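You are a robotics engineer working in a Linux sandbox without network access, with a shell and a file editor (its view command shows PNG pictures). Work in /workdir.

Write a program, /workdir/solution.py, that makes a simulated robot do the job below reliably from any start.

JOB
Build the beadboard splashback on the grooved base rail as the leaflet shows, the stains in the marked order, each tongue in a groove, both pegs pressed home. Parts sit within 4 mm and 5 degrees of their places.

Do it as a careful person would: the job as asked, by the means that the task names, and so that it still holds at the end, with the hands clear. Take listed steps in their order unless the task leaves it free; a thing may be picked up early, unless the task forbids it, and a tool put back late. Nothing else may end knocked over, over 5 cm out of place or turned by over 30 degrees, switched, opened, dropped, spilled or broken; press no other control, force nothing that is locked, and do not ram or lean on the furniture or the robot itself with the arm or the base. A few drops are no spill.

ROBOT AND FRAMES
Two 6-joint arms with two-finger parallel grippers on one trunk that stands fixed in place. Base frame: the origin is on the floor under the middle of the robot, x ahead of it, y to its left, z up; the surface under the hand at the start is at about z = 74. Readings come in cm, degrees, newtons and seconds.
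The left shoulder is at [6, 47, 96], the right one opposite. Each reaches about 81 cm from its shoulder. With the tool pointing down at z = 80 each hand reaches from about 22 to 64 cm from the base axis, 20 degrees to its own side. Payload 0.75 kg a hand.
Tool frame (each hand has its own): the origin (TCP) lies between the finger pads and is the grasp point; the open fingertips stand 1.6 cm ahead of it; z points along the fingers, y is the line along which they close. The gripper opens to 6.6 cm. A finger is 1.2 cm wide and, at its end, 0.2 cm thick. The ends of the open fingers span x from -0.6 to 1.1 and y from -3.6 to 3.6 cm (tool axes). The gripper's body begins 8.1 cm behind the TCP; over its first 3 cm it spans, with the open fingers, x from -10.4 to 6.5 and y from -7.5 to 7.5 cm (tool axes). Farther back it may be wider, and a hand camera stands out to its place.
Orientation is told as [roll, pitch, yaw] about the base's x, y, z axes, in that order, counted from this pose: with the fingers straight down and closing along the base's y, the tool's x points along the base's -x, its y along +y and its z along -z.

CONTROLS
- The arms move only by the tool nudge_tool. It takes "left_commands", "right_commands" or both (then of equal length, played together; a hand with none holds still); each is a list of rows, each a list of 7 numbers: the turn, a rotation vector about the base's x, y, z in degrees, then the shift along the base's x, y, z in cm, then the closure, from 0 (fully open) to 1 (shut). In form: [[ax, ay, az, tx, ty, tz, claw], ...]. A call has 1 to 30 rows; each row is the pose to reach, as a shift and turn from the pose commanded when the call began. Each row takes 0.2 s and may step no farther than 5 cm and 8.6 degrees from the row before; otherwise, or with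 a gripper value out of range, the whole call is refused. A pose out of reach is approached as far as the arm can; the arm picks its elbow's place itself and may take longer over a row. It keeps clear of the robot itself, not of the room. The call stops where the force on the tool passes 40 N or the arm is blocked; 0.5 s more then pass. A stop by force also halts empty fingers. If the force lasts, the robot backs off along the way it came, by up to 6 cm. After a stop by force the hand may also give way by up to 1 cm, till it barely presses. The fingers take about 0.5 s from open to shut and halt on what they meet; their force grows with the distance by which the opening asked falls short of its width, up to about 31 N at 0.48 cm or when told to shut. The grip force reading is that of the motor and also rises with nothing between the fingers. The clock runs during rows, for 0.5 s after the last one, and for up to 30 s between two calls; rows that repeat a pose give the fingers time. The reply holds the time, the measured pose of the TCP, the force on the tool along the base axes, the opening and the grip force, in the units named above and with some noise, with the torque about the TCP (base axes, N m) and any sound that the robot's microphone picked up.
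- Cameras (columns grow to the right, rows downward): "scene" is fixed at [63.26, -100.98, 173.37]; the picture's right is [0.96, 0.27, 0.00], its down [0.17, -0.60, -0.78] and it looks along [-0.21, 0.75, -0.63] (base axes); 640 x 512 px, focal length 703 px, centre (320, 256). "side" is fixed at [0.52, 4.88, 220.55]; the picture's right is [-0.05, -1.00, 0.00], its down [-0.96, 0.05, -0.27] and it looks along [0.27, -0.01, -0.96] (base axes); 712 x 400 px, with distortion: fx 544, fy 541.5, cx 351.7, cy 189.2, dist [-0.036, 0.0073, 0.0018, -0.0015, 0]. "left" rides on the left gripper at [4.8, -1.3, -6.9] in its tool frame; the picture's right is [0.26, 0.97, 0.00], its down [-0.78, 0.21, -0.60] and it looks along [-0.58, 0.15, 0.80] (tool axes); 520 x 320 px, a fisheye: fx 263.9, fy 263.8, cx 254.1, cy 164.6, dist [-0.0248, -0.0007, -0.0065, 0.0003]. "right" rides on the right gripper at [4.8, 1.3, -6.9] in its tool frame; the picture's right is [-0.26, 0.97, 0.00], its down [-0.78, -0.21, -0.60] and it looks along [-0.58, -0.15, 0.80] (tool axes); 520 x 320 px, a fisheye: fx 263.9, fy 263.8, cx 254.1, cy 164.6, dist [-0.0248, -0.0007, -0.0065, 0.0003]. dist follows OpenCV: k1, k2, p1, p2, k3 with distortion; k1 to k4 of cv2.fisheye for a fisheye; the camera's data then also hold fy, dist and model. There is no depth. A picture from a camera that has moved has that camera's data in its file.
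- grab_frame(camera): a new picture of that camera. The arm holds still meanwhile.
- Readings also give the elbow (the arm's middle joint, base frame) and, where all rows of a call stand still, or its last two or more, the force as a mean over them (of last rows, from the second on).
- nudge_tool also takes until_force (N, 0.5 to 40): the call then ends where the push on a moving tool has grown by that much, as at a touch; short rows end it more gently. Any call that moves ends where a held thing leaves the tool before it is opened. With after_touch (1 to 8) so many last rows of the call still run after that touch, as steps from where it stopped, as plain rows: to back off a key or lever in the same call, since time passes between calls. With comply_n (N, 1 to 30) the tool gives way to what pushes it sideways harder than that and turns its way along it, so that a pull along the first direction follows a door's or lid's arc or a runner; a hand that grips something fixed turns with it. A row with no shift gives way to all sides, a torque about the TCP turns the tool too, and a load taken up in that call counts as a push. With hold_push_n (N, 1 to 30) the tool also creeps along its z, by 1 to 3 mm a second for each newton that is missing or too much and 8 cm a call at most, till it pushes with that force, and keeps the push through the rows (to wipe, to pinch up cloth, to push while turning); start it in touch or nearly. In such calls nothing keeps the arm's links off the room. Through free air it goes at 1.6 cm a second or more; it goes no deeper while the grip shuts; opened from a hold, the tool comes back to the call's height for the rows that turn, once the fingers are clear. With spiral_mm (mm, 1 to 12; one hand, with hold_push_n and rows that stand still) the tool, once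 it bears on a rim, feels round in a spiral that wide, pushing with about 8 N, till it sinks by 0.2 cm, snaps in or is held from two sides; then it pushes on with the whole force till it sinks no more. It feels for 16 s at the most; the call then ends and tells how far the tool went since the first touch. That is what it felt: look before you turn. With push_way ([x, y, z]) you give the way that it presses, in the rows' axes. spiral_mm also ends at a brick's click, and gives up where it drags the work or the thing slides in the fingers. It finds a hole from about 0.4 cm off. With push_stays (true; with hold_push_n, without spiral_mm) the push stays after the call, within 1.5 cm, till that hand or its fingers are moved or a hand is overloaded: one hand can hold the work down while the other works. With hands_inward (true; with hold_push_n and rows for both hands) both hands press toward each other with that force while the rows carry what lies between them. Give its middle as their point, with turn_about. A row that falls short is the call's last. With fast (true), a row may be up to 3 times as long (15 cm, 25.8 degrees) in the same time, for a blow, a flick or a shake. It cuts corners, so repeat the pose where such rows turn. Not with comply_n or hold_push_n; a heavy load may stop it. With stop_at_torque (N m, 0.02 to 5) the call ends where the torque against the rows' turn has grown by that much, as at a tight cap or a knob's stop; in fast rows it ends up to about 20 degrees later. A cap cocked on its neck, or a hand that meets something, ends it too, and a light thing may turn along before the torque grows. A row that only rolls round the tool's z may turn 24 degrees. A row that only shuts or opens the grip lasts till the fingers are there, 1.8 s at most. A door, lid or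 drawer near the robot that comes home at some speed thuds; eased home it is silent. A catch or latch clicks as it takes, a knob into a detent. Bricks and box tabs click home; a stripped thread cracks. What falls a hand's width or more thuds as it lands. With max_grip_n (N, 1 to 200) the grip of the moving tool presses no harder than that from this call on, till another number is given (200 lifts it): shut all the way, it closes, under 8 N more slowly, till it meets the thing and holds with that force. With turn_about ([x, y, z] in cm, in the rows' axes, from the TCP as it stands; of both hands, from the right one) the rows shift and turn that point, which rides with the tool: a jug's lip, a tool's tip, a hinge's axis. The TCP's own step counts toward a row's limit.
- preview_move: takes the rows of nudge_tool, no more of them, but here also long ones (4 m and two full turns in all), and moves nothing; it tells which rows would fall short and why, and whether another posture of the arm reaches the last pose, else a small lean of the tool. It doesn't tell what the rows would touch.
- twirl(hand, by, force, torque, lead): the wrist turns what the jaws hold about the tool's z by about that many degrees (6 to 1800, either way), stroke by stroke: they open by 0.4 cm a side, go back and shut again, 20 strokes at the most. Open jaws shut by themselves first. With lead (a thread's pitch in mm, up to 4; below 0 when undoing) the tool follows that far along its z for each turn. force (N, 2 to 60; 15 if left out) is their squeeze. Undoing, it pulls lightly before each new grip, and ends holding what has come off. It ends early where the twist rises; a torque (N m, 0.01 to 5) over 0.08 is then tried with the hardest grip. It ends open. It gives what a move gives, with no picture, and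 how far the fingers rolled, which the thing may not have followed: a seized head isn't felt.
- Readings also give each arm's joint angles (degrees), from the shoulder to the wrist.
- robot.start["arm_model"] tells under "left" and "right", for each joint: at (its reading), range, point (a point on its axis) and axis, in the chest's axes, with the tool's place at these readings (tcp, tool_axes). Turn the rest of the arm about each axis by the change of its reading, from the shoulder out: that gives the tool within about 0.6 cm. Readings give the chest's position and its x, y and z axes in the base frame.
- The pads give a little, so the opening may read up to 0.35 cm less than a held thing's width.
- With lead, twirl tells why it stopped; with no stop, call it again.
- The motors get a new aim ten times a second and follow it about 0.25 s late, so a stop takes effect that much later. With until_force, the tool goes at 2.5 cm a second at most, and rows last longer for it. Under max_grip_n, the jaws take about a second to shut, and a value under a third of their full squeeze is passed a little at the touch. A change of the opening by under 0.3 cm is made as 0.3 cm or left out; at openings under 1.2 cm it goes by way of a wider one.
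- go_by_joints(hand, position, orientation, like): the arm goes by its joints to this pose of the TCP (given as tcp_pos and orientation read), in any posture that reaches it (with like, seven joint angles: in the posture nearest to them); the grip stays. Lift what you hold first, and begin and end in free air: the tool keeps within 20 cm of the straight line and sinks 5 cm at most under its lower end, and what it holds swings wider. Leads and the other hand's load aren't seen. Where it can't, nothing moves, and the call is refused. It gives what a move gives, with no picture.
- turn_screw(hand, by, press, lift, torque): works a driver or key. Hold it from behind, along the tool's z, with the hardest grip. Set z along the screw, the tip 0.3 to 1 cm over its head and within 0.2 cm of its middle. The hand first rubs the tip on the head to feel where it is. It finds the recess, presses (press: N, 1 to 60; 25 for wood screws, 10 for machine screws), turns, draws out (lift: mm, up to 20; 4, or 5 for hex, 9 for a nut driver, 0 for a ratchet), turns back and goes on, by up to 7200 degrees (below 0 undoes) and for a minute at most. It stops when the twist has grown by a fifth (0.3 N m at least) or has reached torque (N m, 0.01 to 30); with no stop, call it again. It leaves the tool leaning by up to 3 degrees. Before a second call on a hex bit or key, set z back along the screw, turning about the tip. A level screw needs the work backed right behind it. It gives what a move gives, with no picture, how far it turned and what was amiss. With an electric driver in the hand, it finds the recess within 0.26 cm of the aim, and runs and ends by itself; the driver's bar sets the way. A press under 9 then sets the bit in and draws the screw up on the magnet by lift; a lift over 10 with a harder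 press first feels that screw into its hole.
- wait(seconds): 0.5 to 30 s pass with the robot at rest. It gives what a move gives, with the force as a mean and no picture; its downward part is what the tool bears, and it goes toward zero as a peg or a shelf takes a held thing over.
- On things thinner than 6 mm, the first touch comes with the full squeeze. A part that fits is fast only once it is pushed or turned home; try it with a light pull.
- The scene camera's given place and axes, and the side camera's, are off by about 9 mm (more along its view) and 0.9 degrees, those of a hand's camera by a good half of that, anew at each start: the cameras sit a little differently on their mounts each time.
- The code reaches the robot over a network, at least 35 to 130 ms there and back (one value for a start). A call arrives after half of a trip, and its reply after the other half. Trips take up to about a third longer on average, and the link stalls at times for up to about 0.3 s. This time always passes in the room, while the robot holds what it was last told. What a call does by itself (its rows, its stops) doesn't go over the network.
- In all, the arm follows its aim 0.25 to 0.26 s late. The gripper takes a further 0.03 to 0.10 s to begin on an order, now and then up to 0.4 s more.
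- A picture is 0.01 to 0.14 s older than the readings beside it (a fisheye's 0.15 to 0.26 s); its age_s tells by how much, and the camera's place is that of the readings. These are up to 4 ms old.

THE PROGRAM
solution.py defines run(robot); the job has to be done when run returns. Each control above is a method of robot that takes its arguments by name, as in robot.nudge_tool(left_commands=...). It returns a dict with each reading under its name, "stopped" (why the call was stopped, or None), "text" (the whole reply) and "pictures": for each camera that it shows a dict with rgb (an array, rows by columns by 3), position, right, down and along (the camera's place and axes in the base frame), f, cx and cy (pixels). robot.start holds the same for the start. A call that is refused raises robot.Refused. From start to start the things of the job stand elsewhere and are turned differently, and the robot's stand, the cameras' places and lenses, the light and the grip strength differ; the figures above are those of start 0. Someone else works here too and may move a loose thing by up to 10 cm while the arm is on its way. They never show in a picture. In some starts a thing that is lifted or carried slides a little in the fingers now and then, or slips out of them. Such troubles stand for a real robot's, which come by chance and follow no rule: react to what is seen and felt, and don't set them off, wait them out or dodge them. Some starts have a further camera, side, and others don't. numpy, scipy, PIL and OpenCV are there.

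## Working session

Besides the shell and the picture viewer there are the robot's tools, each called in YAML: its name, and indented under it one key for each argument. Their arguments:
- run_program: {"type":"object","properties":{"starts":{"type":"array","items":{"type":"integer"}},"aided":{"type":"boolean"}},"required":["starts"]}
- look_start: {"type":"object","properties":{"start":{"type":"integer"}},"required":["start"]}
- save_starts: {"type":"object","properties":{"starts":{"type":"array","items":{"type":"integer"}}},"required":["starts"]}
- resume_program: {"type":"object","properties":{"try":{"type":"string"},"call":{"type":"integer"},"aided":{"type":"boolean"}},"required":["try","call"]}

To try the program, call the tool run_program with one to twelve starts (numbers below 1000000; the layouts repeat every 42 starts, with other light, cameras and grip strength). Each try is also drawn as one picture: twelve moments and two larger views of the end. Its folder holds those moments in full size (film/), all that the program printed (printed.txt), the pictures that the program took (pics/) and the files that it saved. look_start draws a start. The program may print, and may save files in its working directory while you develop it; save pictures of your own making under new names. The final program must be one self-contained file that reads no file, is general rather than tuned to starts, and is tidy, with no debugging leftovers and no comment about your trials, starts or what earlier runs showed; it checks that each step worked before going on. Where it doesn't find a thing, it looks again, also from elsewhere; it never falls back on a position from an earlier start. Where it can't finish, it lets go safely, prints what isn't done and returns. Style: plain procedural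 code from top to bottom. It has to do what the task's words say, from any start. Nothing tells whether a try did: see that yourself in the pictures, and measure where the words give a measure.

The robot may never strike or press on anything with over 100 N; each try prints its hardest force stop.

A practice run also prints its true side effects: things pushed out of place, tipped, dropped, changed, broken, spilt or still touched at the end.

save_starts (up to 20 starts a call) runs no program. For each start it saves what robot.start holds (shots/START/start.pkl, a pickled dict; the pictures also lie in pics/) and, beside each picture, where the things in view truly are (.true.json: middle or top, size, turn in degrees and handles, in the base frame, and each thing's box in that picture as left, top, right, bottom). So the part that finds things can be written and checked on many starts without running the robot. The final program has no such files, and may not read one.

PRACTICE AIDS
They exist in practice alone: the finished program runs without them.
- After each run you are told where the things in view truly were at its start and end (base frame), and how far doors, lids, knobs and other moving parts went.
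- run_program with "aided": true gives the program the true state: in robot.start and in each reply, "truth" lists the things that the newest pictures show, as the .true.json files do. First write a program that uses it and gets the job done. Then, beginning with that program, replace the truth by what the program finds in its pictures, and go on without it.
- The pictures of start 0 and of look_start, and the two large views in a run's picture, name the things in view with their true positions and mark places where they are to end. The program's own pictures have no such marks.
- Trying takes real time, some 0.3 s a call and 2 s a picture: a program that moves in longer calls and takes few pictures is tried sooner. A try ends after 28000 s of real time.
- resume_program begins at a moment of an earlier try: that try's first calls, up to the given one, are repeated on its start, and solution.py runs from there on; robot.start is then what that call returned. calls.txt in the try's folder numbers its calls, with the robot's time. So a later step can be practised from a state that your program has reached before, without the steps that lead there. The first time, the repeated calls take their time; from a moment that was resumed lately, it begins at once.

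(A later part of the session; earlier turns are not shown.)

```bash
cd /workdir && wc -l src/*.py && cat src/pa_handle.py
```

```text
    85 src/p1_geometry.py
    95 src/p2_arms.py
    99 src/p3_things.py
   226 src/p4_vision.py
   154 src/p5_calib.py
   240 src/p6_motion.py
   137 src/p7_look.py
   272 src/p8_find.py
   196 src/p9_plan.py
   187 src/pa_handle.py
   600 src/pb_fit.py
   209 src/pc_main.py
  2500 total
# ---------------------------------------------------------------- picking up and handing over

def refit(shots, thing, doubts, enough=0.8):
    """Fits the thing to the pictures, with ever wider doubts about its pose, and tells how well the best one fits."""
    before, best = thing.T, (0.3, thing.T)
    for doubt in doubts:
        thing.T = before
        share = fit_outline(shots, thing, thing, doubt).share
        if share > best[0] + 0.05:
            best = (share, thing.T)
        if share > enough:
            break
    thing.T = best[1]
    return best[0] if best[1] is not before else 0.0


def turn_to_fit(shots, post, doubt):
    """Fits the tongued post with its tongue on either side, keeps the better, and tells whether that is the other side."""
    fits = []
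    for T in (post.T, post.T @ shift(0.2) @ spin(2, np.pi)):
        post.T = T
        fits.append((fit_outline(shots, post, post, doubt).share, post.T))
    turned = fits[1][0] > fits[0][0]
    post.T = fits[int(turned)][1]
    return turned


def confirm(shots, thing, doubts):
    """Fits the thing to the pictures once more; it is a setback if it, or anything else, has left its place on the table."""
    if thing.where != "lost" and refit(shots, thing, doubts) < 0.55 and thing.where == "table" and not thing.stayed:
        thing.where = "lost"
    if lost_things() and thing.where != "hand":
        raise Setback(f"the {lost_things()[0].kind} is no longer where it was")


def seat_in_fingers(arm, thing, grasp):
    """Notes that the arm holds the thing, squared up and centred by the pads."""
    now = inv(tool_pose(arm)) @ thing.T
    closing = grasp.G[:3, 1].round() if thing.kind == "board" else grasp.G[:3, 1]
    now = twist(np.r_[0, 0, 0, np.cross(now[:3, :3] @ closing, [0, 1, 0])]) @ now
    now[1, 3] = inv(grasp.G)[1, 3]
    arm.held, arm.grip, arm.grasp, thing.where = thing, now, grasp, "hand"
    thing.T = tool_pose(arm) @ arm.grip


def holders():
    return [arm for arm in state.arms if arm.held]


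def holding(arm):
    """The grasp with which the arm truly holds its thing."""
    return Record(**{**vars(arm.grasp), "G": inv(arm.grip)})


def close_on(arms, thing, grasps, doubts):
    """Comes up to the thing, looks at it once more, and grips it."""
    for arm, grasp in zip(arms, grasps):
        set_fingers([arm], min(arm.opening, grasp.opening))
        travel(arm, solve(arm, thing.T @ grasp.G @ BACK_OFF[-1]))
        set_fingers([arm], grasp.opening)
    confirm([take_shot(arm) for arm in arms], thing, doubts)
    straight(arms, [thing.T @ grasp.G @ BACK_OFF[-2] for grasp in grasps], 1.5)
    straight(arms, [thing.T @ grasp.G for grasp in grasps], 0.7)
    if thing.kind == "peg":
        touch_table(arms[0])
    set_fingers(arms, 0)
    if any(not -0.3 < arm.width - grasp.thickness < 0.3 for arm, grasp in zip(arms, grasps)):
        back_off(arms, grasps[0].opening)
        if thing.where != "hand":
            thing.where = "lost"
        raise Setback(f"the fingers missed the {thing.kind}")
    seen = thing.T
    for arm, grasp in zip(arms, grasps):
        below_table = min(gap(tool_pose(arm), seen @ grasp.G)[2], 0) * (thing.kind == "peg")
        thing.T = shift(z=below_table) @ seen
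        seat_in_fingers(arm, thing, grasp)


def back_off(arms, opening):
    """Opens the fingers and draws them back."""
    for arm in arms:
        arm.held = None
    set_fingers(arms, opening)
    straight(arms, [aimed_pose(arm) @ BACK_OFF[-1] for arm in arms], 1.5)


def let_go(arms, where):
    arms[0].held.where = where
    back_off(arms, arms[0].grasp.opening)


def lies_flat(thing):
    return abs(thing.T[2, :3]).max() > np.cos(2 * DEG) and thing.T[2, 3] < TABLE + 2


def lying_doubts(thing):
    """How a thing may lie on the table otherwise than thought: a little, or having been shifted."""
    if not lies_flat(thing):
        return [spread_of(thing.T, (size, size, size), (4 * size, 4 * size, 8 * size)) for size in (0.25, 0.8)]
    turn = 10 if thing.kind == "peg" else 3
    return [spread_of(np.eye(4), (size, size, 0.02), (0.1, 0.1, turn * (size + 0.3))) for size in (0.3, 1.0)]


def pick_up(arms, thing, grasps):
    standing = [spread_of(np.eye(4), (0.2, 0.2, 0.02), (0.7, 0.7, 1))]
    close_on(arms, thing, grasps, lying_doubts(thing) if thing.where == "table" else standing)
    straight(arms, [shift(z=4.5) @ aimed_pose(arm) for arm in arms], 1.2)


def grip_doubts(arm):
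    """How the thing may sit otherwise than thought: a little, or having slid."""
    sizes = ((0.15, 5), (0.3, 16)) if arm.held.kind == "peg" else ((0.25, 2), (0.6, 6), (1.2, 14))
    return [spread_about(tool_pose(arm) @ shift(z=1), (slide, 0.05, slide), (0.5, turn, 1), arm.held) for slide, turn in sizes]


def measure_grip(arms, shots):
    """Finds from pictures how the thing sits in the fingers, and tells whether they showed it."""
    thing = arms[0].held
    share = refit(shots, thing, grip_doubts(arms[0]))
    if share < 0.7 and len(shots) > 1 and thing.kind in UPRIGHTS:
        slide_to_fit(shots, thing)
    for arm in arms:
        arm.grip = inv(tool_pose(arm)) @ thing.T
    return share > 0


def choose_meeting(giver, plan, level, to_beat):
    """The taker's grasp and the giver's joint readings for a handover, with at most level more to follow; or None."""
    thing, taker, held = giver.held, other(giver), holding(giver)
    allow_handovers(plan, level)
    costs = handover_costs(giver, held, reach_costs(giver, [held], MEETINGS)[0], plan, level, 0.2)
    costs[costs >= to_beat] = np.inf
    costs += 0.05 * np.argsort(np.argsort(costs, 1), 1)
    for best in np.argsort(costs, axis=None)[:min(600, np.isfinite(costs).sum())]:
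        g, m = np.unravel_index(best, costs.shape)
        grasp, meeting = plan.grasps[g], MEETINGS[m]
        giving, taking = solve(giver, meeting @ held.G @ BACK_OFF), solve(taker, meeting @ grasp.G @ BACK_OFF)
        if not np.isfinite(strain(np.r_[giving, taking])).all():
            continue
        posed = Record(**{**vars(giver), "joints": giving[0]})
        if (free_way(giver, giving[:1]).min() > 2 and clearance(giver, giving, OPENING, obstacles(thing)).min() > 2
                and clearance(taker, taking, grasp.opening, obstacles(thing) + body_of(posed)).min() > 0.3):
            return grasp, giving[0]
    return None


def hand_over(giver, grasp, joints):
    """Holds the thing out at these joint readings; the other hand looks at it from the side, and takes it with this grasp."""
    thing, taker = giver.held, other(giver)
    rest(taker)
    travel(giver, joints)
    own = take_shot(giver)
    side = tool_pose(giver)[:3, 1]
    side *= np.sign(side @ (taker.shoulder + 20 * UP - thing.T[:3, 3]))
    measure_grip([giver], [own, look_at(taker, thing.T[:3, 3], side @ state.fixture.T[:3, :3], 22, thing)])
    close_on([taker], thing, [grasp], grip_doubts(giver)[:1])
    back_off([giver], giver.grasp.opening)
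    rest(giver)


def fetch(thing, plan):
    """Gets the thing into a hand that can bring it in; returns that arm and the best way in for it."""
    if thing.where != "hand":
        make_room(thing)
        arm, grasp = choose_pick(thing, plan)
        rest(other(arm))
        pick_up([arm], thing, [grasp])
    for left in range(plan.levels)[::-1]:
        arm = holders()[0]
        costs = way_costs(arm, thing, [holding(arm)], plan)
        meeting = choose_meeting(arm, plan, left - 1, costs.min() - 1) if left and costs.min() > 5 else None
        if meeting is None:
            break
        hand_over(arm, *meeting)
    if np.isinf(costs.min()):
        raise Setback(f"the {thing.kind} cannot be brought in as it is held")
    return arm, plan.ways[costs.argmin()]


def carry_to(arm, T):
    travel(arm, solve(arm, T @ inv(arm.grip)))


def move_thing(arms, T, pace=1.0, touching=False):
    return straight(arms, [T @ inv(arm.grip) for arm in arms], pace, touching)
```

```bash
cd /workdir && cat src/pc_main.py && cat dev/full.py && cat dev/ed.py
```

```text
# ---------------------------------------------------------------- the job

TRIES = 10


def look_closely(thing, toward):
    """A close picture of a lying thing from the side that toward (in the base's axes) points to."""
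    shot = look_at(nearer_arm(thing.T[:3, 3]), thing.T[:3, 3], state.fixture.T[:3, :3].T @ toward, 18, thing)
    confirm([shot], thing, lying_doubts(thing))
    return shot


def settle_groove(thing):
    """Looks for the groove in the narrow sides of a lying post or board, turns its pose to suit, and tells if it saw one."""
    front = -np.sign(thing.T[:3, 0] @ (1, 0, -2))
    shades = {}
    for side in (front, -front):
        shades[side] = groove_shade(look_closely(thing, side * thing.T[:3, 0] + 1.1 * UP), thing, side)
        if shades[side] > (0.5 if thing.kind == "board" else 0.15):
            break
    thing.T = thing.T @ spin(2, np.pi * (max(shades, key=shades.get) > 0))
    return max(shades.values()) > 0.15


def settle_tongue(post):
    """Turns the pose of the lying tongued post so that the tongue is on the side where pictures from above show it."""
    along = post.T[:3, 2]
    turn_to_fit([look_closely(post, UP + slant * along) for slant in (-0.5, 0.1)], post, lying_doubts(post)[0])


def seats_under(thing):
    """The places in the racks and the panel, close to where the thing was last, in which it may have come to stand."""
    x = (inv(state.fixture.T) @ thing.T)[0, 3]
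    turned = spin(2, np.pi * (thing.T[:3, 0] @ state.fixture.T[:3, 0] < 0))
    free = board_x(sum(board.where == "panel" for board in things_of("board")))
    end = np.sign(x) * POST_X
    places = {"board": [(np.clip(x, free, 21), 0, SLOT_FLOOR + 8)], "cap": [(0, 0, CAP_TOP - 1.1)],
              "peg": [(end, 0, CAP_TOP - 0.7), (end, 0, CAP_TOP + 0.7)]}.get(thing.kind, [(end, 0, POST_Z)])
    seats = [(in_panel(*place), "panel") for place in places] + [(T, "rack") for T in free_slots() if thing.kind == "board"]
    return [(T @ turned, where) for T, where in seats if norm((T - thing.T)[:2, 3]) < 3 and thing.T[2, 2] > 0.9]


def search(thing):
    """Finds a lost thing: standing or lying around where it was last seen, else anywhere on the table."""
    last, below = thing.T, thing.T[:3, 3] * (1, 1, 0) + TABLE * UP
    arm = nearer_arm(below)
    for seat, thing.where in seats_under(thing):
        thing.T, distance = seat, 14 if thing.kind == "peg" else 22
        shots = [look_at(arm, seat[:3, 3], (aside, -1, 0.7), distance, thing) for aside in (-0.4, 0.4)]
        if fit_at_seat(shots, thing, seat) > 0.55:
            return
    thing.T, thing.where = last, "lost"
    rest(other(arm))
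    shots = [look_at(arm, below, toward, 30) for toward in ((-0.6, -0.3, 1), (0.6, -0.3, 1), (0, 0.3, 1))]
    if not find_on_table(shots, thing, True) and not find_on_table(shots + look_over_table(), thing, True):
        raise Setback(f"the {thing.kind} is nowhere to be seen")
    thing.stayed = norm(thing.T[:2, 3] - below[:2]) < 0.5
    thing.has_fallen |= last[2, 3] > TABLE + 4
    if thing.kind in ("grooved post", "board"):
        settle_groove(thing)
    if thing.kind == "tongued post":
        settle_tongue(thing)


def release_slipped():
    """Where a grip has given way: counts its thing as lost, and takes the opened hands up and away from it."""
    arms = holders()
    if any(abs(arm.width - arm.grasp.thickness + 0.1) > min(0.5, 0.4 * arm.grasp.thickness) for arm in arms):
        arms[0].held.where = "lost"
        for arm in arms:
            arm.held = None
        set_fingers(arms, arms[0].grasp.opening)
        straight(arms, [shift(z=3) @ aimed_pose(arm) @ BACK_OFF[2] for arm in arms], touching=True)


def recover(afresh):
    """After a setback: finds what is lost, and takes the free hands aside; if afresh, a held thing is put down first."""
    release_slipped()
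    for lost in lost_things():
        search(lost)
    for arm in state.arms:
        if not arm.held:
            rest(arm)
    if afresh and len(holders()) == 1:
        set_aside(holders()[0].held)


def attempt(action, thing, *details):
    """Does one step of the job with a thing, beginning it anew after a setback."""
    for tried in range(TRIES):
        try:
            if tried or lost_things():
                recover(afresh=tried % 3 == 2)
            result = action(thing, *details)
            for arm in state.arms:
                arm.failed_at.clear()
            return result
        except (Setback, ValueError, state.robot.Refused) as setback:
            reason = str(setback)
            for arm in state.arms:
                arm.failed_at.append(arm.joints)
            if thing.where == "table":
                thing.where = "lost"
    raise GiveUp(reason)


def take_stock():
    """Finds everything on the table, and returns the stains that the rail's marks ask for."""
    pictures = state.robot.start["pictures"]
    find_fixture([pictures[name] for name in ("scene", "side") if name in pictures])
    shots = survey()
    for place, score in likely_places(table_map(shots), "leaflet", 1):
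        add_thing("leaflet", place @ spin(0, -30 * DEG), "fixed")
    for kind in ("cap", "grooved post", "grooved post", "peg", "peg"):
        find_on_table(shots, add_thing(kind, in_panel(0, -12), "lost"))
    marks = match_stains(shots)
    posts = sorted(things_of("grooved post"), key=lambda post: post.T[1, 3])
    tongued = next((mate for post, mate in zip(posts, posts[::-1]) if attempt(settle_groove, post)), None)
    if tongued is None:
        raise GiveUp("neither post shows a groove")
    tongued.kind, tongued.shape = "tongued post", SHAPES["tongued post"]
    attempt(settle_tongue, tongued)
    return marks


def next_board(stain, index):
    """The board of this stain that is handiest for this place: from the rack on its side, from the front."""
    boards = [board for board in things_of("board") if board.where == "rack" and board.stain == stain]
    if not boards:
        raise GiveUp(f"there is no {stain} board left")
    return min(boards, key=lambda board: abs(board.T[1, 3] - in_panel(board_x(index))[1, 3]) + board.T[0, 3])


def ready_cap(cap):
    """Brings the cap to the front of the rail, if the standing panel would keep the hands from it."""
    if cap.where == "hand" or cap_grasps(cap, cap_way(cap.T), once_built(cap))[1] > 8:
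        park_cap(cap)


def ready_peg(peg):
    """Brings the peg to the front of the rail, if the standing panel would keep the hands from it."""
    lying = peg.where == "table"
    if lying and pick_costs(peg, once_built(peg)).min() < 1.5 and (inv(state.fixture.T) @ peg.T)[1, 3] < 0:
        return
    if lying and pick_costs(peg, obstacles(peg)).min() >= 4:
        board = min((each for each in things_of("board") if each.where == "rack"),
                    key=lambda each: abs(each.T[1, 3] - 3 * peg.T[1, 3]) + 2 * each.T[0, 3])
        attempt(sweep_peg, board, peg)
        if board.where != "rack":
            attempt(rack_again, board)
    park_peg(peg)


def build(open_steps):
    """Builds the splashback in the leaflet's order, striking each step off the list once it is checked."""
    marks = take_stock()
    cap = things_of("cap")[0]
    state.things.sort(key=lambda thing: -thing.T[1, 3])
    attempt(ready_cap, cap)
    for peg in sorted(things_of("peg"), key=lambda each: abs(each.T[1, 3] - state.fixture.T[1, 3])):
        attempt(ready_peg, peg)
    attempt(stand_post, things_of("tongued post")[0], -1)
    open_steps.pop(0)
    for index, stain in enumerate(marks):
        attempt(set_board, next_board(stain, index), index)
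        open_steps.pop(0)
    attempt(stand_post, things_of("grooved post")[0], 1)
    open_steps.pop(0)
    attempt(put_cap, cap)
    open_steps.pop(0)
    for peg in things_of("peg"):
        attempt(set_peg, peg)
        open_steps.pop(0)


def free_hands():
    """Puts down whatever is still held: in a proper place if that can be done, else straight below."""
    try:
        release_slipped()
        if len(holders()) == 1:
            set_aside(holders()[0].held)
    finally:
        if holders():
            put_down(holders())


def as_far_as_possible(action, *details):
    """Does something, and returns what kept it from being finished, if anything did."""
    try:
        action(*details)
    except Exception as reason:
        return str(reason) or type(reason).__name__
    return None


def run(robot):
    state.robot = robot
    state.things = []
    state.arms = [make_arm(robot.start, name) for name in ("left", "right")]
    for arm in state.arms:
        begin_calibration(arm, robot.start["pictures"][arm.name])
    open_steps = ["left post", *(f"board {n + 1}" for n in range(BOARD_COUNT)), "right post", "cap", "left peg", "right peg"]
    reason = as_far_as_possible(build, open_steps)
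    print(f"Not done: {', '.join(open_steps)} ({reason})." if reason else "The splashback is built.")
    as_far_as_possible(free_hands)
    as_far_as_possible(set_fingers, state.arms, OPENING)
    for arm in state.arms:
        if as_far_as_possible(rest, arm):
            print(f"The {arm.name} arm could not be taken aside.")
import traceback as _tb
def _d(x):
    if hasattr(x,'kind'): return f'{x.kind}{"/"+x.stain if getattr(x,"stain",None) else ""}@{apply(inv(state.fixture.T),x.T[:3,3]).round(1)}'
    if hasattr(x,'shoulder'): return x.name
    if isinstance(x,list) and x and hasattr(x[0],'shoulder'): return '+'.join(a.name for a in x)
    return x if np.isscalar(x) else '.'
def logged(name):
    f=globals()[name]
    def g(*a,**k):
        say('>',name,*[_d(x) for x in a])
        try: return f(*a,**k)
        except Exception as e:
            if not getattr(e,'told',0): e.told=1; DEV.bad=getattr(DEV,'bad',[])+[f'{DEV.t:.0f}s {e}']; say('  !!',name,type(e).__name__,e,[f'{x.name}:{x.lineno}' for x in _tb.extract_tb(e.__traceback__)[1:]])
            raise
    g.__name__=name; globals()[name]=g
for _n in 'build free_hands stand_post set_board put_cap set_peg park_cap park_post park_peg sweep_peg rack_again search recover hand_over pick_up press_down push_board take_peg start_peg settle_groove settle_tongue lay_down set_aside put_down take_cap'.split(): logged(_n)
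_att=attempt
DEV.depth=0; DEV.step=0
def attempt(action,thing,*d):
    if DEV.depth==0: DEV.step+=1; save_state(f's{DEV.step:02d}')
    DEV.depth+=1
    try: return _att(action,thing,*d)
    finally: DEV.depth-=1
_stock=take_stock
def take_stock():
    m=_stock(); say('marks',m); say('things',*[_d(t)+':'+t.where for t in state.things]); state.marks=m; return m
_insp=inspect
def inspect(t,g,s):
    r=_insp(t,g,s); say('inspect',t.kind,np.array(r)); return r
_ttf=turn_to_fit
def turn_to_fit(*a): r=_ttf(*a); say('turned',r); return r
_ig=is_gone
def is_gone(s,t):
    r=_ig(s,t)
    if r: say('GONE',_d(t),dump(s,[t],'gone'))
    return r
_fot=find_on_table
def find_on_table(s,t,fallen=False):
    if fallen and t.kind!='peg' and len(s)<5:
        rb=state.robot; state.robot=None; _pk.dump((state,[vars(x) for x in s],[x is t for x in state.things].index(True)),open(f'search{DEV.n+1:03d}.pkl','wb')); state.robot=rb
    q=DEV.quiet; DEV.quiet=True; r=_fot(s,t,fallen); DEV.quiet=q; say('find',_d(t),r,t.T[2,:3],[dump(x,[t],'found') for x in nearest_shots(s,t,1)]); return r
_gs=groove_shade
def groove_shade(s,t,side):
    r=_gs(s,t,side); say('groove',side,r,dump(s,[t],'groove')); return r
_sf=set_fingers
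def set_fingers(arms,o):
    e=[gap(tool_pose(a),aimed_pose(a))*D6 for a in arms]; ch=arms[0].opening!=o; _sf(arms,o)
    if o==0 and ch and arms[0].width>.05: say('  shut',*e,[a.width for a in arms])
_fr=find_route
def find_route(arm,goal):
    p=_fr(arm,goal)
    if p is None: say('  no route',arm.name,arm.joints/DEG,goal/DEG,free_way(arm,np.array([arm.joints,goal])))
    else:
        c=free_way(arm,p)
        if c.min()<.4: say('  tight',arm.name,len(p),c[:12],c[-4:])
    return p
_fo=follow
def follow(arms,way,*a):
    r=_fo(arms,way,*a); say('  follow',r,*[gap(tool_pose(a)@a.grip,way[0])*D6 for a in arms],arms[0].wrench[:3]); return r
_fh=find_hole
def find_hole(s,n):
    r=_fh(s,n); say('  hole',apply(inv(n),r),[dump(x,[state.fixture,holders()[0].held],'hole') for x in s]); return r
_cu=come_up
def come_up(arm,T,way,*a):
    r=_cu(arm,T,way,*a); DEV.press=(T,way); say('  come_up',arm.name,f'{r:.2f}',arm.wrench[:3]); return r
_gl=glide
def glide(arms,paths,pace=3.0,touching=False):
    r=_gl(arms,paths,pace,touching)
    if __import__('sys')._getframe(1).f_code.co_name=='press_down': say('  press',gap(tool_pose(arms[0]),DEV.press[0])*D6,arms[0].wrench[:3])
    return r
_ri=rub_in
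def rub_in(arm,T,way,*a):
    _ri(arm,T,way,*a); say('  rub',gap(tool_pose(arm),T)[:3]@way,-arm.wrench[:3]@way)
_sa=steady_at
def steady_at(arm,T):
    r=_sa(arm,T); say('  steady',apply(arm.held.T,PEG_TIP)-apply(T,PEG_TIP),'aim',(r-T)[:3,3],'tilt',off_place(arm.held.T,T)[2]); return r
_pu=pick_up
def pick_up(arms,thing,grasps):
    if thing.kind=='peg':
        g=grasps[0]; c,x=g.G[:3,1],g.G[:3,0]
        say('  peggrasp',round(np.degrees(np.arctan2(abs(c[2]),abs(c[0])))),round(np.degrees(np.arcsin(abs(c[1])))),round(np.degrees(np.arcsin(x[1]))))
    _pu(arms,thing,grasps)
_run=run
def run(robot):
    t0=time.process_time()
    try: _run(Spy(robot))
    finally: say('end cpu',time.process_time()-t0,'rss',__import__('resource').getrusage(0).ru_maxrss//1024); print(str(getattr(DEV,'bad',[]))[:500])
_fas=fit_at_seat
def fit_at_seat(shots,thing,seat):
    r=_fas(shots,thing,seat); w=np.concatenate([s.wood[cover(s,[thing],-.1)&(s.usable>0)] for s in shots]); say('  wood',thing.kind,thing.stain,f'{r:.2f} {w.mean():.2f}',w.size); return r
logged('drag_clear')
def sub(p,old,new):
    p='/workdir/'+p; s=open(p).read(); assert s.count(old)==1,(p,s.count(old),old[:60]); open(p,'w').write(s.replace(old,new))
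def span(p,a,b,new):
    p='/workdir/'+p; s=open(p).read(); i=s.index(a); j=s.index(b,i+1) if b else len(s); open(p,'w').write(s[:i]+new+s[j:])
```

```bash
cd /workdir && sed -n 1,330p src/pb_fit.py
```

```text
# ---------------------------------------------------------------- putting parts in

def off_place(T, goal):
    """How far T is from goal: sideways, in height, and in degrees."""
    v = gap(T, goal)
    return norm(v[:2]), v[2], norm(v[3:]) / DEG


def watch(arm, target, distance=24.0):
    """A picture by the other hand's camera of what this arm works on."""
    return look_at(other(arm), target, (0.5 * arm.side, -0.9, 0.4), distance, arm.held)


def follow(arms, way, allowed=0.6):
    """Takes the held thing along a way in, and tells whether nothing held it back by more than is allowed."""
    for T in way[-2::-1]:
        reply = move_thing(arms, T, 0.45, touching=True)
        if reply["stopped"] or max(gap(tool_pose(arm) @ arm.grip, T)[2] for arm in arms) > allowed:
            return False
    return True


def hold_over(arm, way):
    """Takes the held thing to the start of its way in, once both cameras have shown how it sits in the fingers."""
    carry_to(arm, way[-1])
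    own = take_shot(arm)
    if not measure_grip([arm], [own, watch(arm, arm.held.T[:3, 3] - 3 * UP)]):
        raise Setback(f"the cameras do not show the {arm.held.kind} in the hand")
    move_thing([arm], way[-1])


def lower_in(arm, way, where="panel"):
    """Brings the held thing in along the way, under the other hand's camera, and lets go of it once it stands."""
    thing = arm.held
    for aside in (0, 0, 0.17, -0.17, 0.35, -0.35):
        hold_over(arm, way)
        follow([arm], shift(*aside * state.fixture.T[:3, 1]) @ way)
        measure_grip([arm], [take_shot(other(arm))])
        sideways, height, turn = off_place(thing.T, way[0])
        if height < 1.0 and sideways < 1.2 and turn < 8:
            let_go([arm], where)
            return
        straight([arm], [shift(z=way[-1, 2, 3] - thing.T[2, 3]) @ aimed_pose(arm)], 0.7)
    raise Setback(f"the {thing.kind} does not go in")


def standing_doubts(thing, seat):
    """How a part that stands in a seat may lean or be shifted."""
    foot = seat @ shift(z=thing.shape.boxes[:, 0, 2].min())
    return [spread_about(foot, (size, 0.05, 0.5 * size), (3 * size, 4 * size, size), thing) for size in (0.25, 0.8)]


def fit_at_seat(shots, thing, seat):
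    """Fits a part that should stand at the seat to the pictures, and tells how well it fits: 0 if they do not show it there."""
    share = refit(shots, thing, standing_doubts(thing, seat))
    wood = np.concatenate([shot.wood[cover(shot, [thing], -0.1) & (shot.usable > 0)] for shot in shots])
    return share if off_place(thing.T, seat)[1] > -0.5 and (share > 0.75 or wood.sum() > 0.55 * wood.size) else 0.0


def inspect(thing, goal, shots):
    """Finds in the pictures how a part stands that should be at goal, and tells how far it is from there."""
    if not fit_at_seat(shots, thing, goal):
        thing.T, thing.where = goal, "lost"
        raise Setback(f"the {thing.kind} is not to be seen in its place")
    return off_place(thing.T, goal)


def make_way(arm, tools):
    """Takes the other arm aside if it stands near any of these poses of the tool."""
    path = solve(arm, tools)
    if (clearance(arm, path, arm.width, body_of(other(arm))) < clearance(arm, path, arm.width, [])).any():
        rest(other(arm))


def come_up(arm, T, way, run_up):
    """Takes the shut fingertips along way till they are just short of the pose T, and tells by how much they stay behind."""
    start, end = shift(*-run_up * way) @ T, shift(*-0.8 * way) @ T
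    set_fingers([arm], 0)
    make_way(arm, between(start, shift(*2 * way) @ T))
    travel(arm, solve(arm, start))
    straight([arm], [end], 0.7, touching=True)
    return gap(end, tool_pose(arm))[:3] @ way


def press_down(thing, point, force):
    """Presses straight down on a level face of the thing, which is to end at point; returns the arm that did."""
    arm, T, cost = choose_poke(shift(*point) @ spin(0, np.pi), (0.6, 0.6), 0, (0, 15, 30, 45), 3, obstacles(thing))
    if np.isinf(cost):
        raise Setback(f"no fingertip reaches the {thing.kind}")
    come_up(arm, T, -UP, 3)
    for share in (0.4, 0.7, 1, 1):
        u = solve(arm, shift(z=max(gap(tool_pose(arm), T)[2] - 0.4, 0)) @ T)
        wrench = -share * force * np.r_[UP, np.cross(1.6 * T[:3, 2], UP)]
        if glide([arm], [[u + wrench @ jacobian(arm, u) / STIFFNESS]], 0.4, touching=True)["stopped"]:
            break
    straight([arm], [shift(z=3) @ T])
    return arm


def rub_in(arm, T, way, press, rub):
    """Presses the fingertips along way to press cm beyond the pose T, while they rub to and fro by rub."""
    depths = np.linspace(-0.8, press, 29)[1:]
    sways = np.sin(np.arange(28) * np.pi / 4) * (depths > 0)
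    path = solve(arm, np.array([shift(*depth * way + sway * rub) @ T for depth, sway in zip(depths, sways)]))
    send([arm], [path[np.isfinite(strain(path))]], True)


def stands_in_mortise(post, goal):
    sideways, height, turn = off_place(post.T, goal)
    return post.where == "panel" and sideways < 0.4 and height < 0.3 and turn < 3


def stand_post(post, side):
    """Stands a post in its mortise; the second one leans out as it goes in, to take the last tongue from below."""
    goal = in_panel(side * POST_X, 0, POST_Z)
    if not stands_in_mortise(post, goal):
        stations = ((0, -0.2, 0), (0, 2.4, 0), (0, 3.9, 0), (0, 6.5, 0)) if side < 0 else (
            (0, -0.2, 0), (0, 1, 0), (-0.1, 2.1, 0), (0, 2.2, 6), (0, 3.9, 6), (1.0, 6.5, 6))
        way = np.array([goal @ shift(x, 0, height - 8.85) @ spin(1, lean * DEG) @ shift(z=8.85) for x, height, lean in stations])
        arm, way = fetch(post, make_plan(post, [way], [0]))
        lower_in(arm, way)
        post.T = goal
        inspect(post, goal, [take_shot(other(arm))])
    if not stands_in_mortise(post, goal):
        raise Setback(f"the {post.kind} does not stand upright in its mortise")
    post.T = goal


def stands_in_slot(board):
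    T = inv(state.fixture.T) @ board.T
    return board.where == "panel" and abs(T[1, 3]) < 0.7 and T[2, 3] < SLOT_FLOOR + 8.9 and min(T[0, 0], abs(T[2, 2])) > 0.98


def push_board(board, goal, press, rub):
    """Pushes a board along the slot, low on its tongue, to goal or as near as one arm reaches; returns that arm."""
    along = goal[:3, 0]
    space = max(gap(board.T, goal)[:3] @ along, 0)
    for short in np.arange(0, max(space - 1, 0.1), 2):
        end, run_up = goal @ shift(short), space - short + 1.7
        face = end @ shift(2.4, 0, RAIL_TOP - SLOT_FLOOR - 6.3) @ spin(1, -np.pi / 2)
        pushed = Record(T=end @ shift(-1.0), shape=board.shape)
        arm, T, cost = choose_poke(face, (1.2, 0.25), 0.7, (0, 20, 35, 50, 65, 80, 95), run_up, obstacles(board) + [pushed])
        if np.isfinite(cost):
            behind = come_up(arm, T, -along, run_up)
            if behind < 1.5 and not short:
                rub_in(arm, T, -along, press, rub * goal[:3, 1])
            behind = max(gap(T, tool_pose(arm))[:3] @ -along, 0)
            board.T = end @ shift(behind)
            straight([arm], [shift(*(behind + 2.5) * along) @ T])
            if behind > 2:
                raise Setback("a board jams in the slot")
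            return arm
    raise Setback("no fingertip reaches the board")


def set_board(board, index):
    """Stands the board in the rail's slot, clear of the last one, and pushes it onto that one's tongue."""
    goal = in_panel(board_x(index), 0, SLOT_FLOOR + 8)
    if not stands_in_slot(board):
        gaps = [1.4] + [space for space in (3, 6, 10, 15) if board_x(index) + space < 21.5]
        ways = [np.array([goal @ shift(space + x, 0, height) for x, height in ((0, -0.1), (0, 0.9), (0, 2.3), (1, 5))])
                for space in gaps]
        lower_in(*fetch(board, make_plan(board, ways, 0.15 * np.array(gaps))))
    for press, rub, allowed in ((2.4, 0.5, 0.18), (2.8, 0.8, 0.22), (3.2, 0.4, 0.27)):
        arm = push_board(board, goal, press, rub)
        sideways, height, turn = inspect(board, goal, [look_at(arm, board.T[:3, 3], (0.1, -1, 0.45), 22, board)])
        if sideways < allowed and height < 0.3 and turn < 2:
            board.T = goal
            return
    if board.has_fallen and sideways > 0.35:
        board.T = board.T @ spin(2, np.pi)
        raise Setback("a board that has fallen seems to stand the wrong way round")
    raise Setback("a board does not go onto the tongue")


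def cap_grasps(cap, way, things):
    """A grasp near its own end of the cap for each arm, for taking it along the way, and their cost."""
    grasps, total = [], 0
    for arm in state.arms:
        end = spin(2, np.pi * (arm.side * way[0, 1, 0] < 0))
        choice = [Record(**{**vars(g), "G": end @ g.G}) for g in CAP_END_GRASPS]
        costs = handling_costs(arm, cap, choice, way, things) + handling_costs(arm, cap, choice, way[:-3:-1], things)
        grasps.append(choice[costs.argmin()])
        total += costs.min()
    return grasps, total


def cap_way(T):
    """The cap's poses from T, straight up and over the panel, down to its place."""
    goal = in_panel(0, 0, CAP_TOP - 1.1)
    goal = goal @ spin(2, np.pi * (T[:3, 0] @ goal[:3, 0] < 0))
    over = shift(z=3.5) @ goal
    up = shift(z=over[2, 3] - T[2, 3]) @ T
    return np.r_[between(T, up, 6), between(up, over, 6), [goal]]


def take_cap(cap):
    """Picks the cap up with both hands; lays it ready first where it has to."""
    if cap.where == "hand" or np.isinf(cap_grasps(cap, cap_way(cap.T), obstacles(cap))[1]):
        park_cap(cap)
    grasps, cost = cap_grasps(cap, cap_way(cap.T), obstacles(cap))
    if np.isinf(cost):
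        raise Setback("the hands cannot bring the cap to its place")
    for arm in state.arms:
        rest(arm)
    pick_up(state.arms, cap, grasps)


def lower_cap(cap):
    """Lowers the groove of the cap, held by both hands, over the posts and the boards."""
    arms = state.arms
    over, goal = cap_way(cap.T)[-2:]
    move_thing(arms, shift(z=over[2, 3] - cap.T[2, 3]) @ cap.T, 2)
    for aside in (0, 0.15, -0.15, 0.3, -0.3):
        move_thing(arms, over, 1.5)
        refit([take_shot(arm) for arm in arms], cap, [spread_of(cap.T, (size, 0.15, size), (1, 2 * size, 0.3)) for size in (0.3, 0.8)])
        for arm in arms:
            arm.grip = inv(tool_pose(arm)) @ cap.T
        if follow(arms, shift(*aside * goal[:3, 1]) @ raised(goal, (-0.3, 0.3, 1.5, 3.5))):
            break
    move_thing(arms, goal, 0.4, touching=True)
    let_go(arms, "panel")
    cap.T = goal


def put_cap(cap):
    """Puts the cap on the posts and sees that it sits down on both."""
    if not all(arm.held for arm in state.arms):
        take_cap(cap)
    lower_cap(cap)
    goal = cap.T
    for _ in range(3):
        inspect(cap, goal, [look_at(arm, in_panel(-20 * arm.side, 0, CAP_TOP)[:3, 3], (-0.3 * arm.side, -1, 0.4), 20, cap)
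                            for arm in state.arms])
        ends = apply(cap.T, [(-20, 0, 1.1), (20, 0, 1.1)])
        if ends[:, 2].max() < TABLE + CAP_TOP + 0.25 and off_place(cap.T, goal)[0] < 0.35:
            return
        press_down(cap, ends[ends[:, 2].argmax()], 18)
    raise Setback("the cap does not sit down on the posts")


PEG_TIP = (0, 0, -1.9)
PEG_TOUCHES = ((0.12, 0), (0.34, 0), (-0.08, 0), (0.22, 0.16), (0.22, -0.16), (0, 0.16), (0, -0.16), (0.55, 0), (-0.28, 0))


def arm_for(peg):
    return state.arms[things_of("peg")[1] is peg]


def hole_of(arm):
    return in_panel(-arm.side * POST_X, 0, CAP_TOP)


def insertions(arm):
    return [raised(hole_of(arm) @ roll, (0.5, 3.1)) for roll in ROLLS]


def peg_costs(arm, peg, things):
    """For each grasp of the head: what it takes the arm to bring the peg into its own hole."""
    return np.min([handling_costs(arm, peg, HEAD_GRASPS, way, things) for way in insertions(arm)], 0)


def take_peg(peg, arm):
    """Picks the peg up by its head so that the arm can set it; lays it ready first where it has to."""
    inserting = peg_costs(arm, peg, obstacles(peg))
    if (inserting + handling_costs(arm, peg, HEAD_GRASPS, raised(peg.T))).min() > 4:
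        park_peg(peg)
    costs = inserting + handling_costs(arm, peg, HEAD_GRASPS, raised(peg.T))
    if np.isinf(costs.min()):
        raise Setback("no grasp brings the peg to its hole")
    rest(other(arm))
    pick_up([arm], peg, [HEAD_GRASPS[costs.argmin()]])


def measure_peg(arm, shot):
    """Finds from the hand's own picture how the peg sits in the fingers, also if it has been turned far in them."""
    peg, fits = arm.held, []
    before = peg.T
    axis = before[:3, :3].T @ tool_pose(arm)[:3, 1]
    for turn in (0, -15, 15, -30, 30, -45, 45, -65, 65):
        peg.T = before @ shift(z=1.3) @ twist(np.r_[0, 0, 0, turn * DEG * axis]) @ shift(z=-1.3)
        doubt = spread_about(tool_pose(arm) @ shift(z=1), (0.2, 0.08, 0.2), (1.5, 5, 1), peg)
        fit = fit_outline([shot], peg, peg, doubt)
        fits.append((fit.share * min(fit.length / 30, 1), peg.T))
        if fits[-1][0] > 0.8:
            break
    share, peg.T = max(fits, key=lambda entry: entry[0])
    if share < 0.45:
        peg.T = before
        raise Setback("the camera does not show the peg in the hand")
    arm.grip = inv(tool_pose(arm)) @ peg.T


def sight_hole(peg, arm):
    """Holds the peg upright over the arm's own hole, and returns the pose in which it would be home in it."""
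    for _ in range(4):
        arm, way = fetch(peg, make_plan(peg, insertions(arm), np.zeros(len(ROLLS)), [holding(arm)]))
        carry_to(arm, way[-1])
        measure_peg(arm, take_shot(arm))
        if off_place(peg.T, way[-1])[2] < 6:
            break
    shots = []
    for aside in (-2.5, 2.5):
        move_thing([arm], shift(*aside * tool_pose(arm)[:3, 1] * (1, 1, 0)) @ way[-1])
        shots.append(take_shot(arm))
    for shot in shots:
        shot.T = true_links(arm, shot.joints)[-1] @ camera_mount(arm)
    return pose(way[0, :3, :3], find_hole(shots, hole_of(arm)) - 0.7 * UP)


def steady_at(arm, T):
    """Brings the held peg's tip exactly to where it is at the pose T, always from the same side; returns the aim for that."""
    aim, side = T, 0.5 * tool_pose(arm)[:3, 1] * (1, 1, 0)
    for _ in range(5):
        for offset in (side + UP, 0.4 * UP, 0 * UP):
            move_thing([arm], shift(*offset) @ aim, 0.5, touching=True)
        miss = apply(arm.held.T, PEG_TIP) - apply(T, PEG_TIP)
        if norm(miss[:2]) < 0.05:
            break
        aim = shift(*-0.8 * miss) @ aim
    return aim


def start_peg(peg, arm):
    """Sets the held peg into the arm's own hole; feels for it with light touches along the camera's line of sight."""
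    rest(other(arm))
    home = sight_hole(peg, arm)
    across = unit(tool_pose(arm)[:3, 1] * (1, 1, 0))
    for along, aside in PEG_TOUCHES:
        spot = shift(*along * np.cross(across, UP) + aside * across) @ home
```

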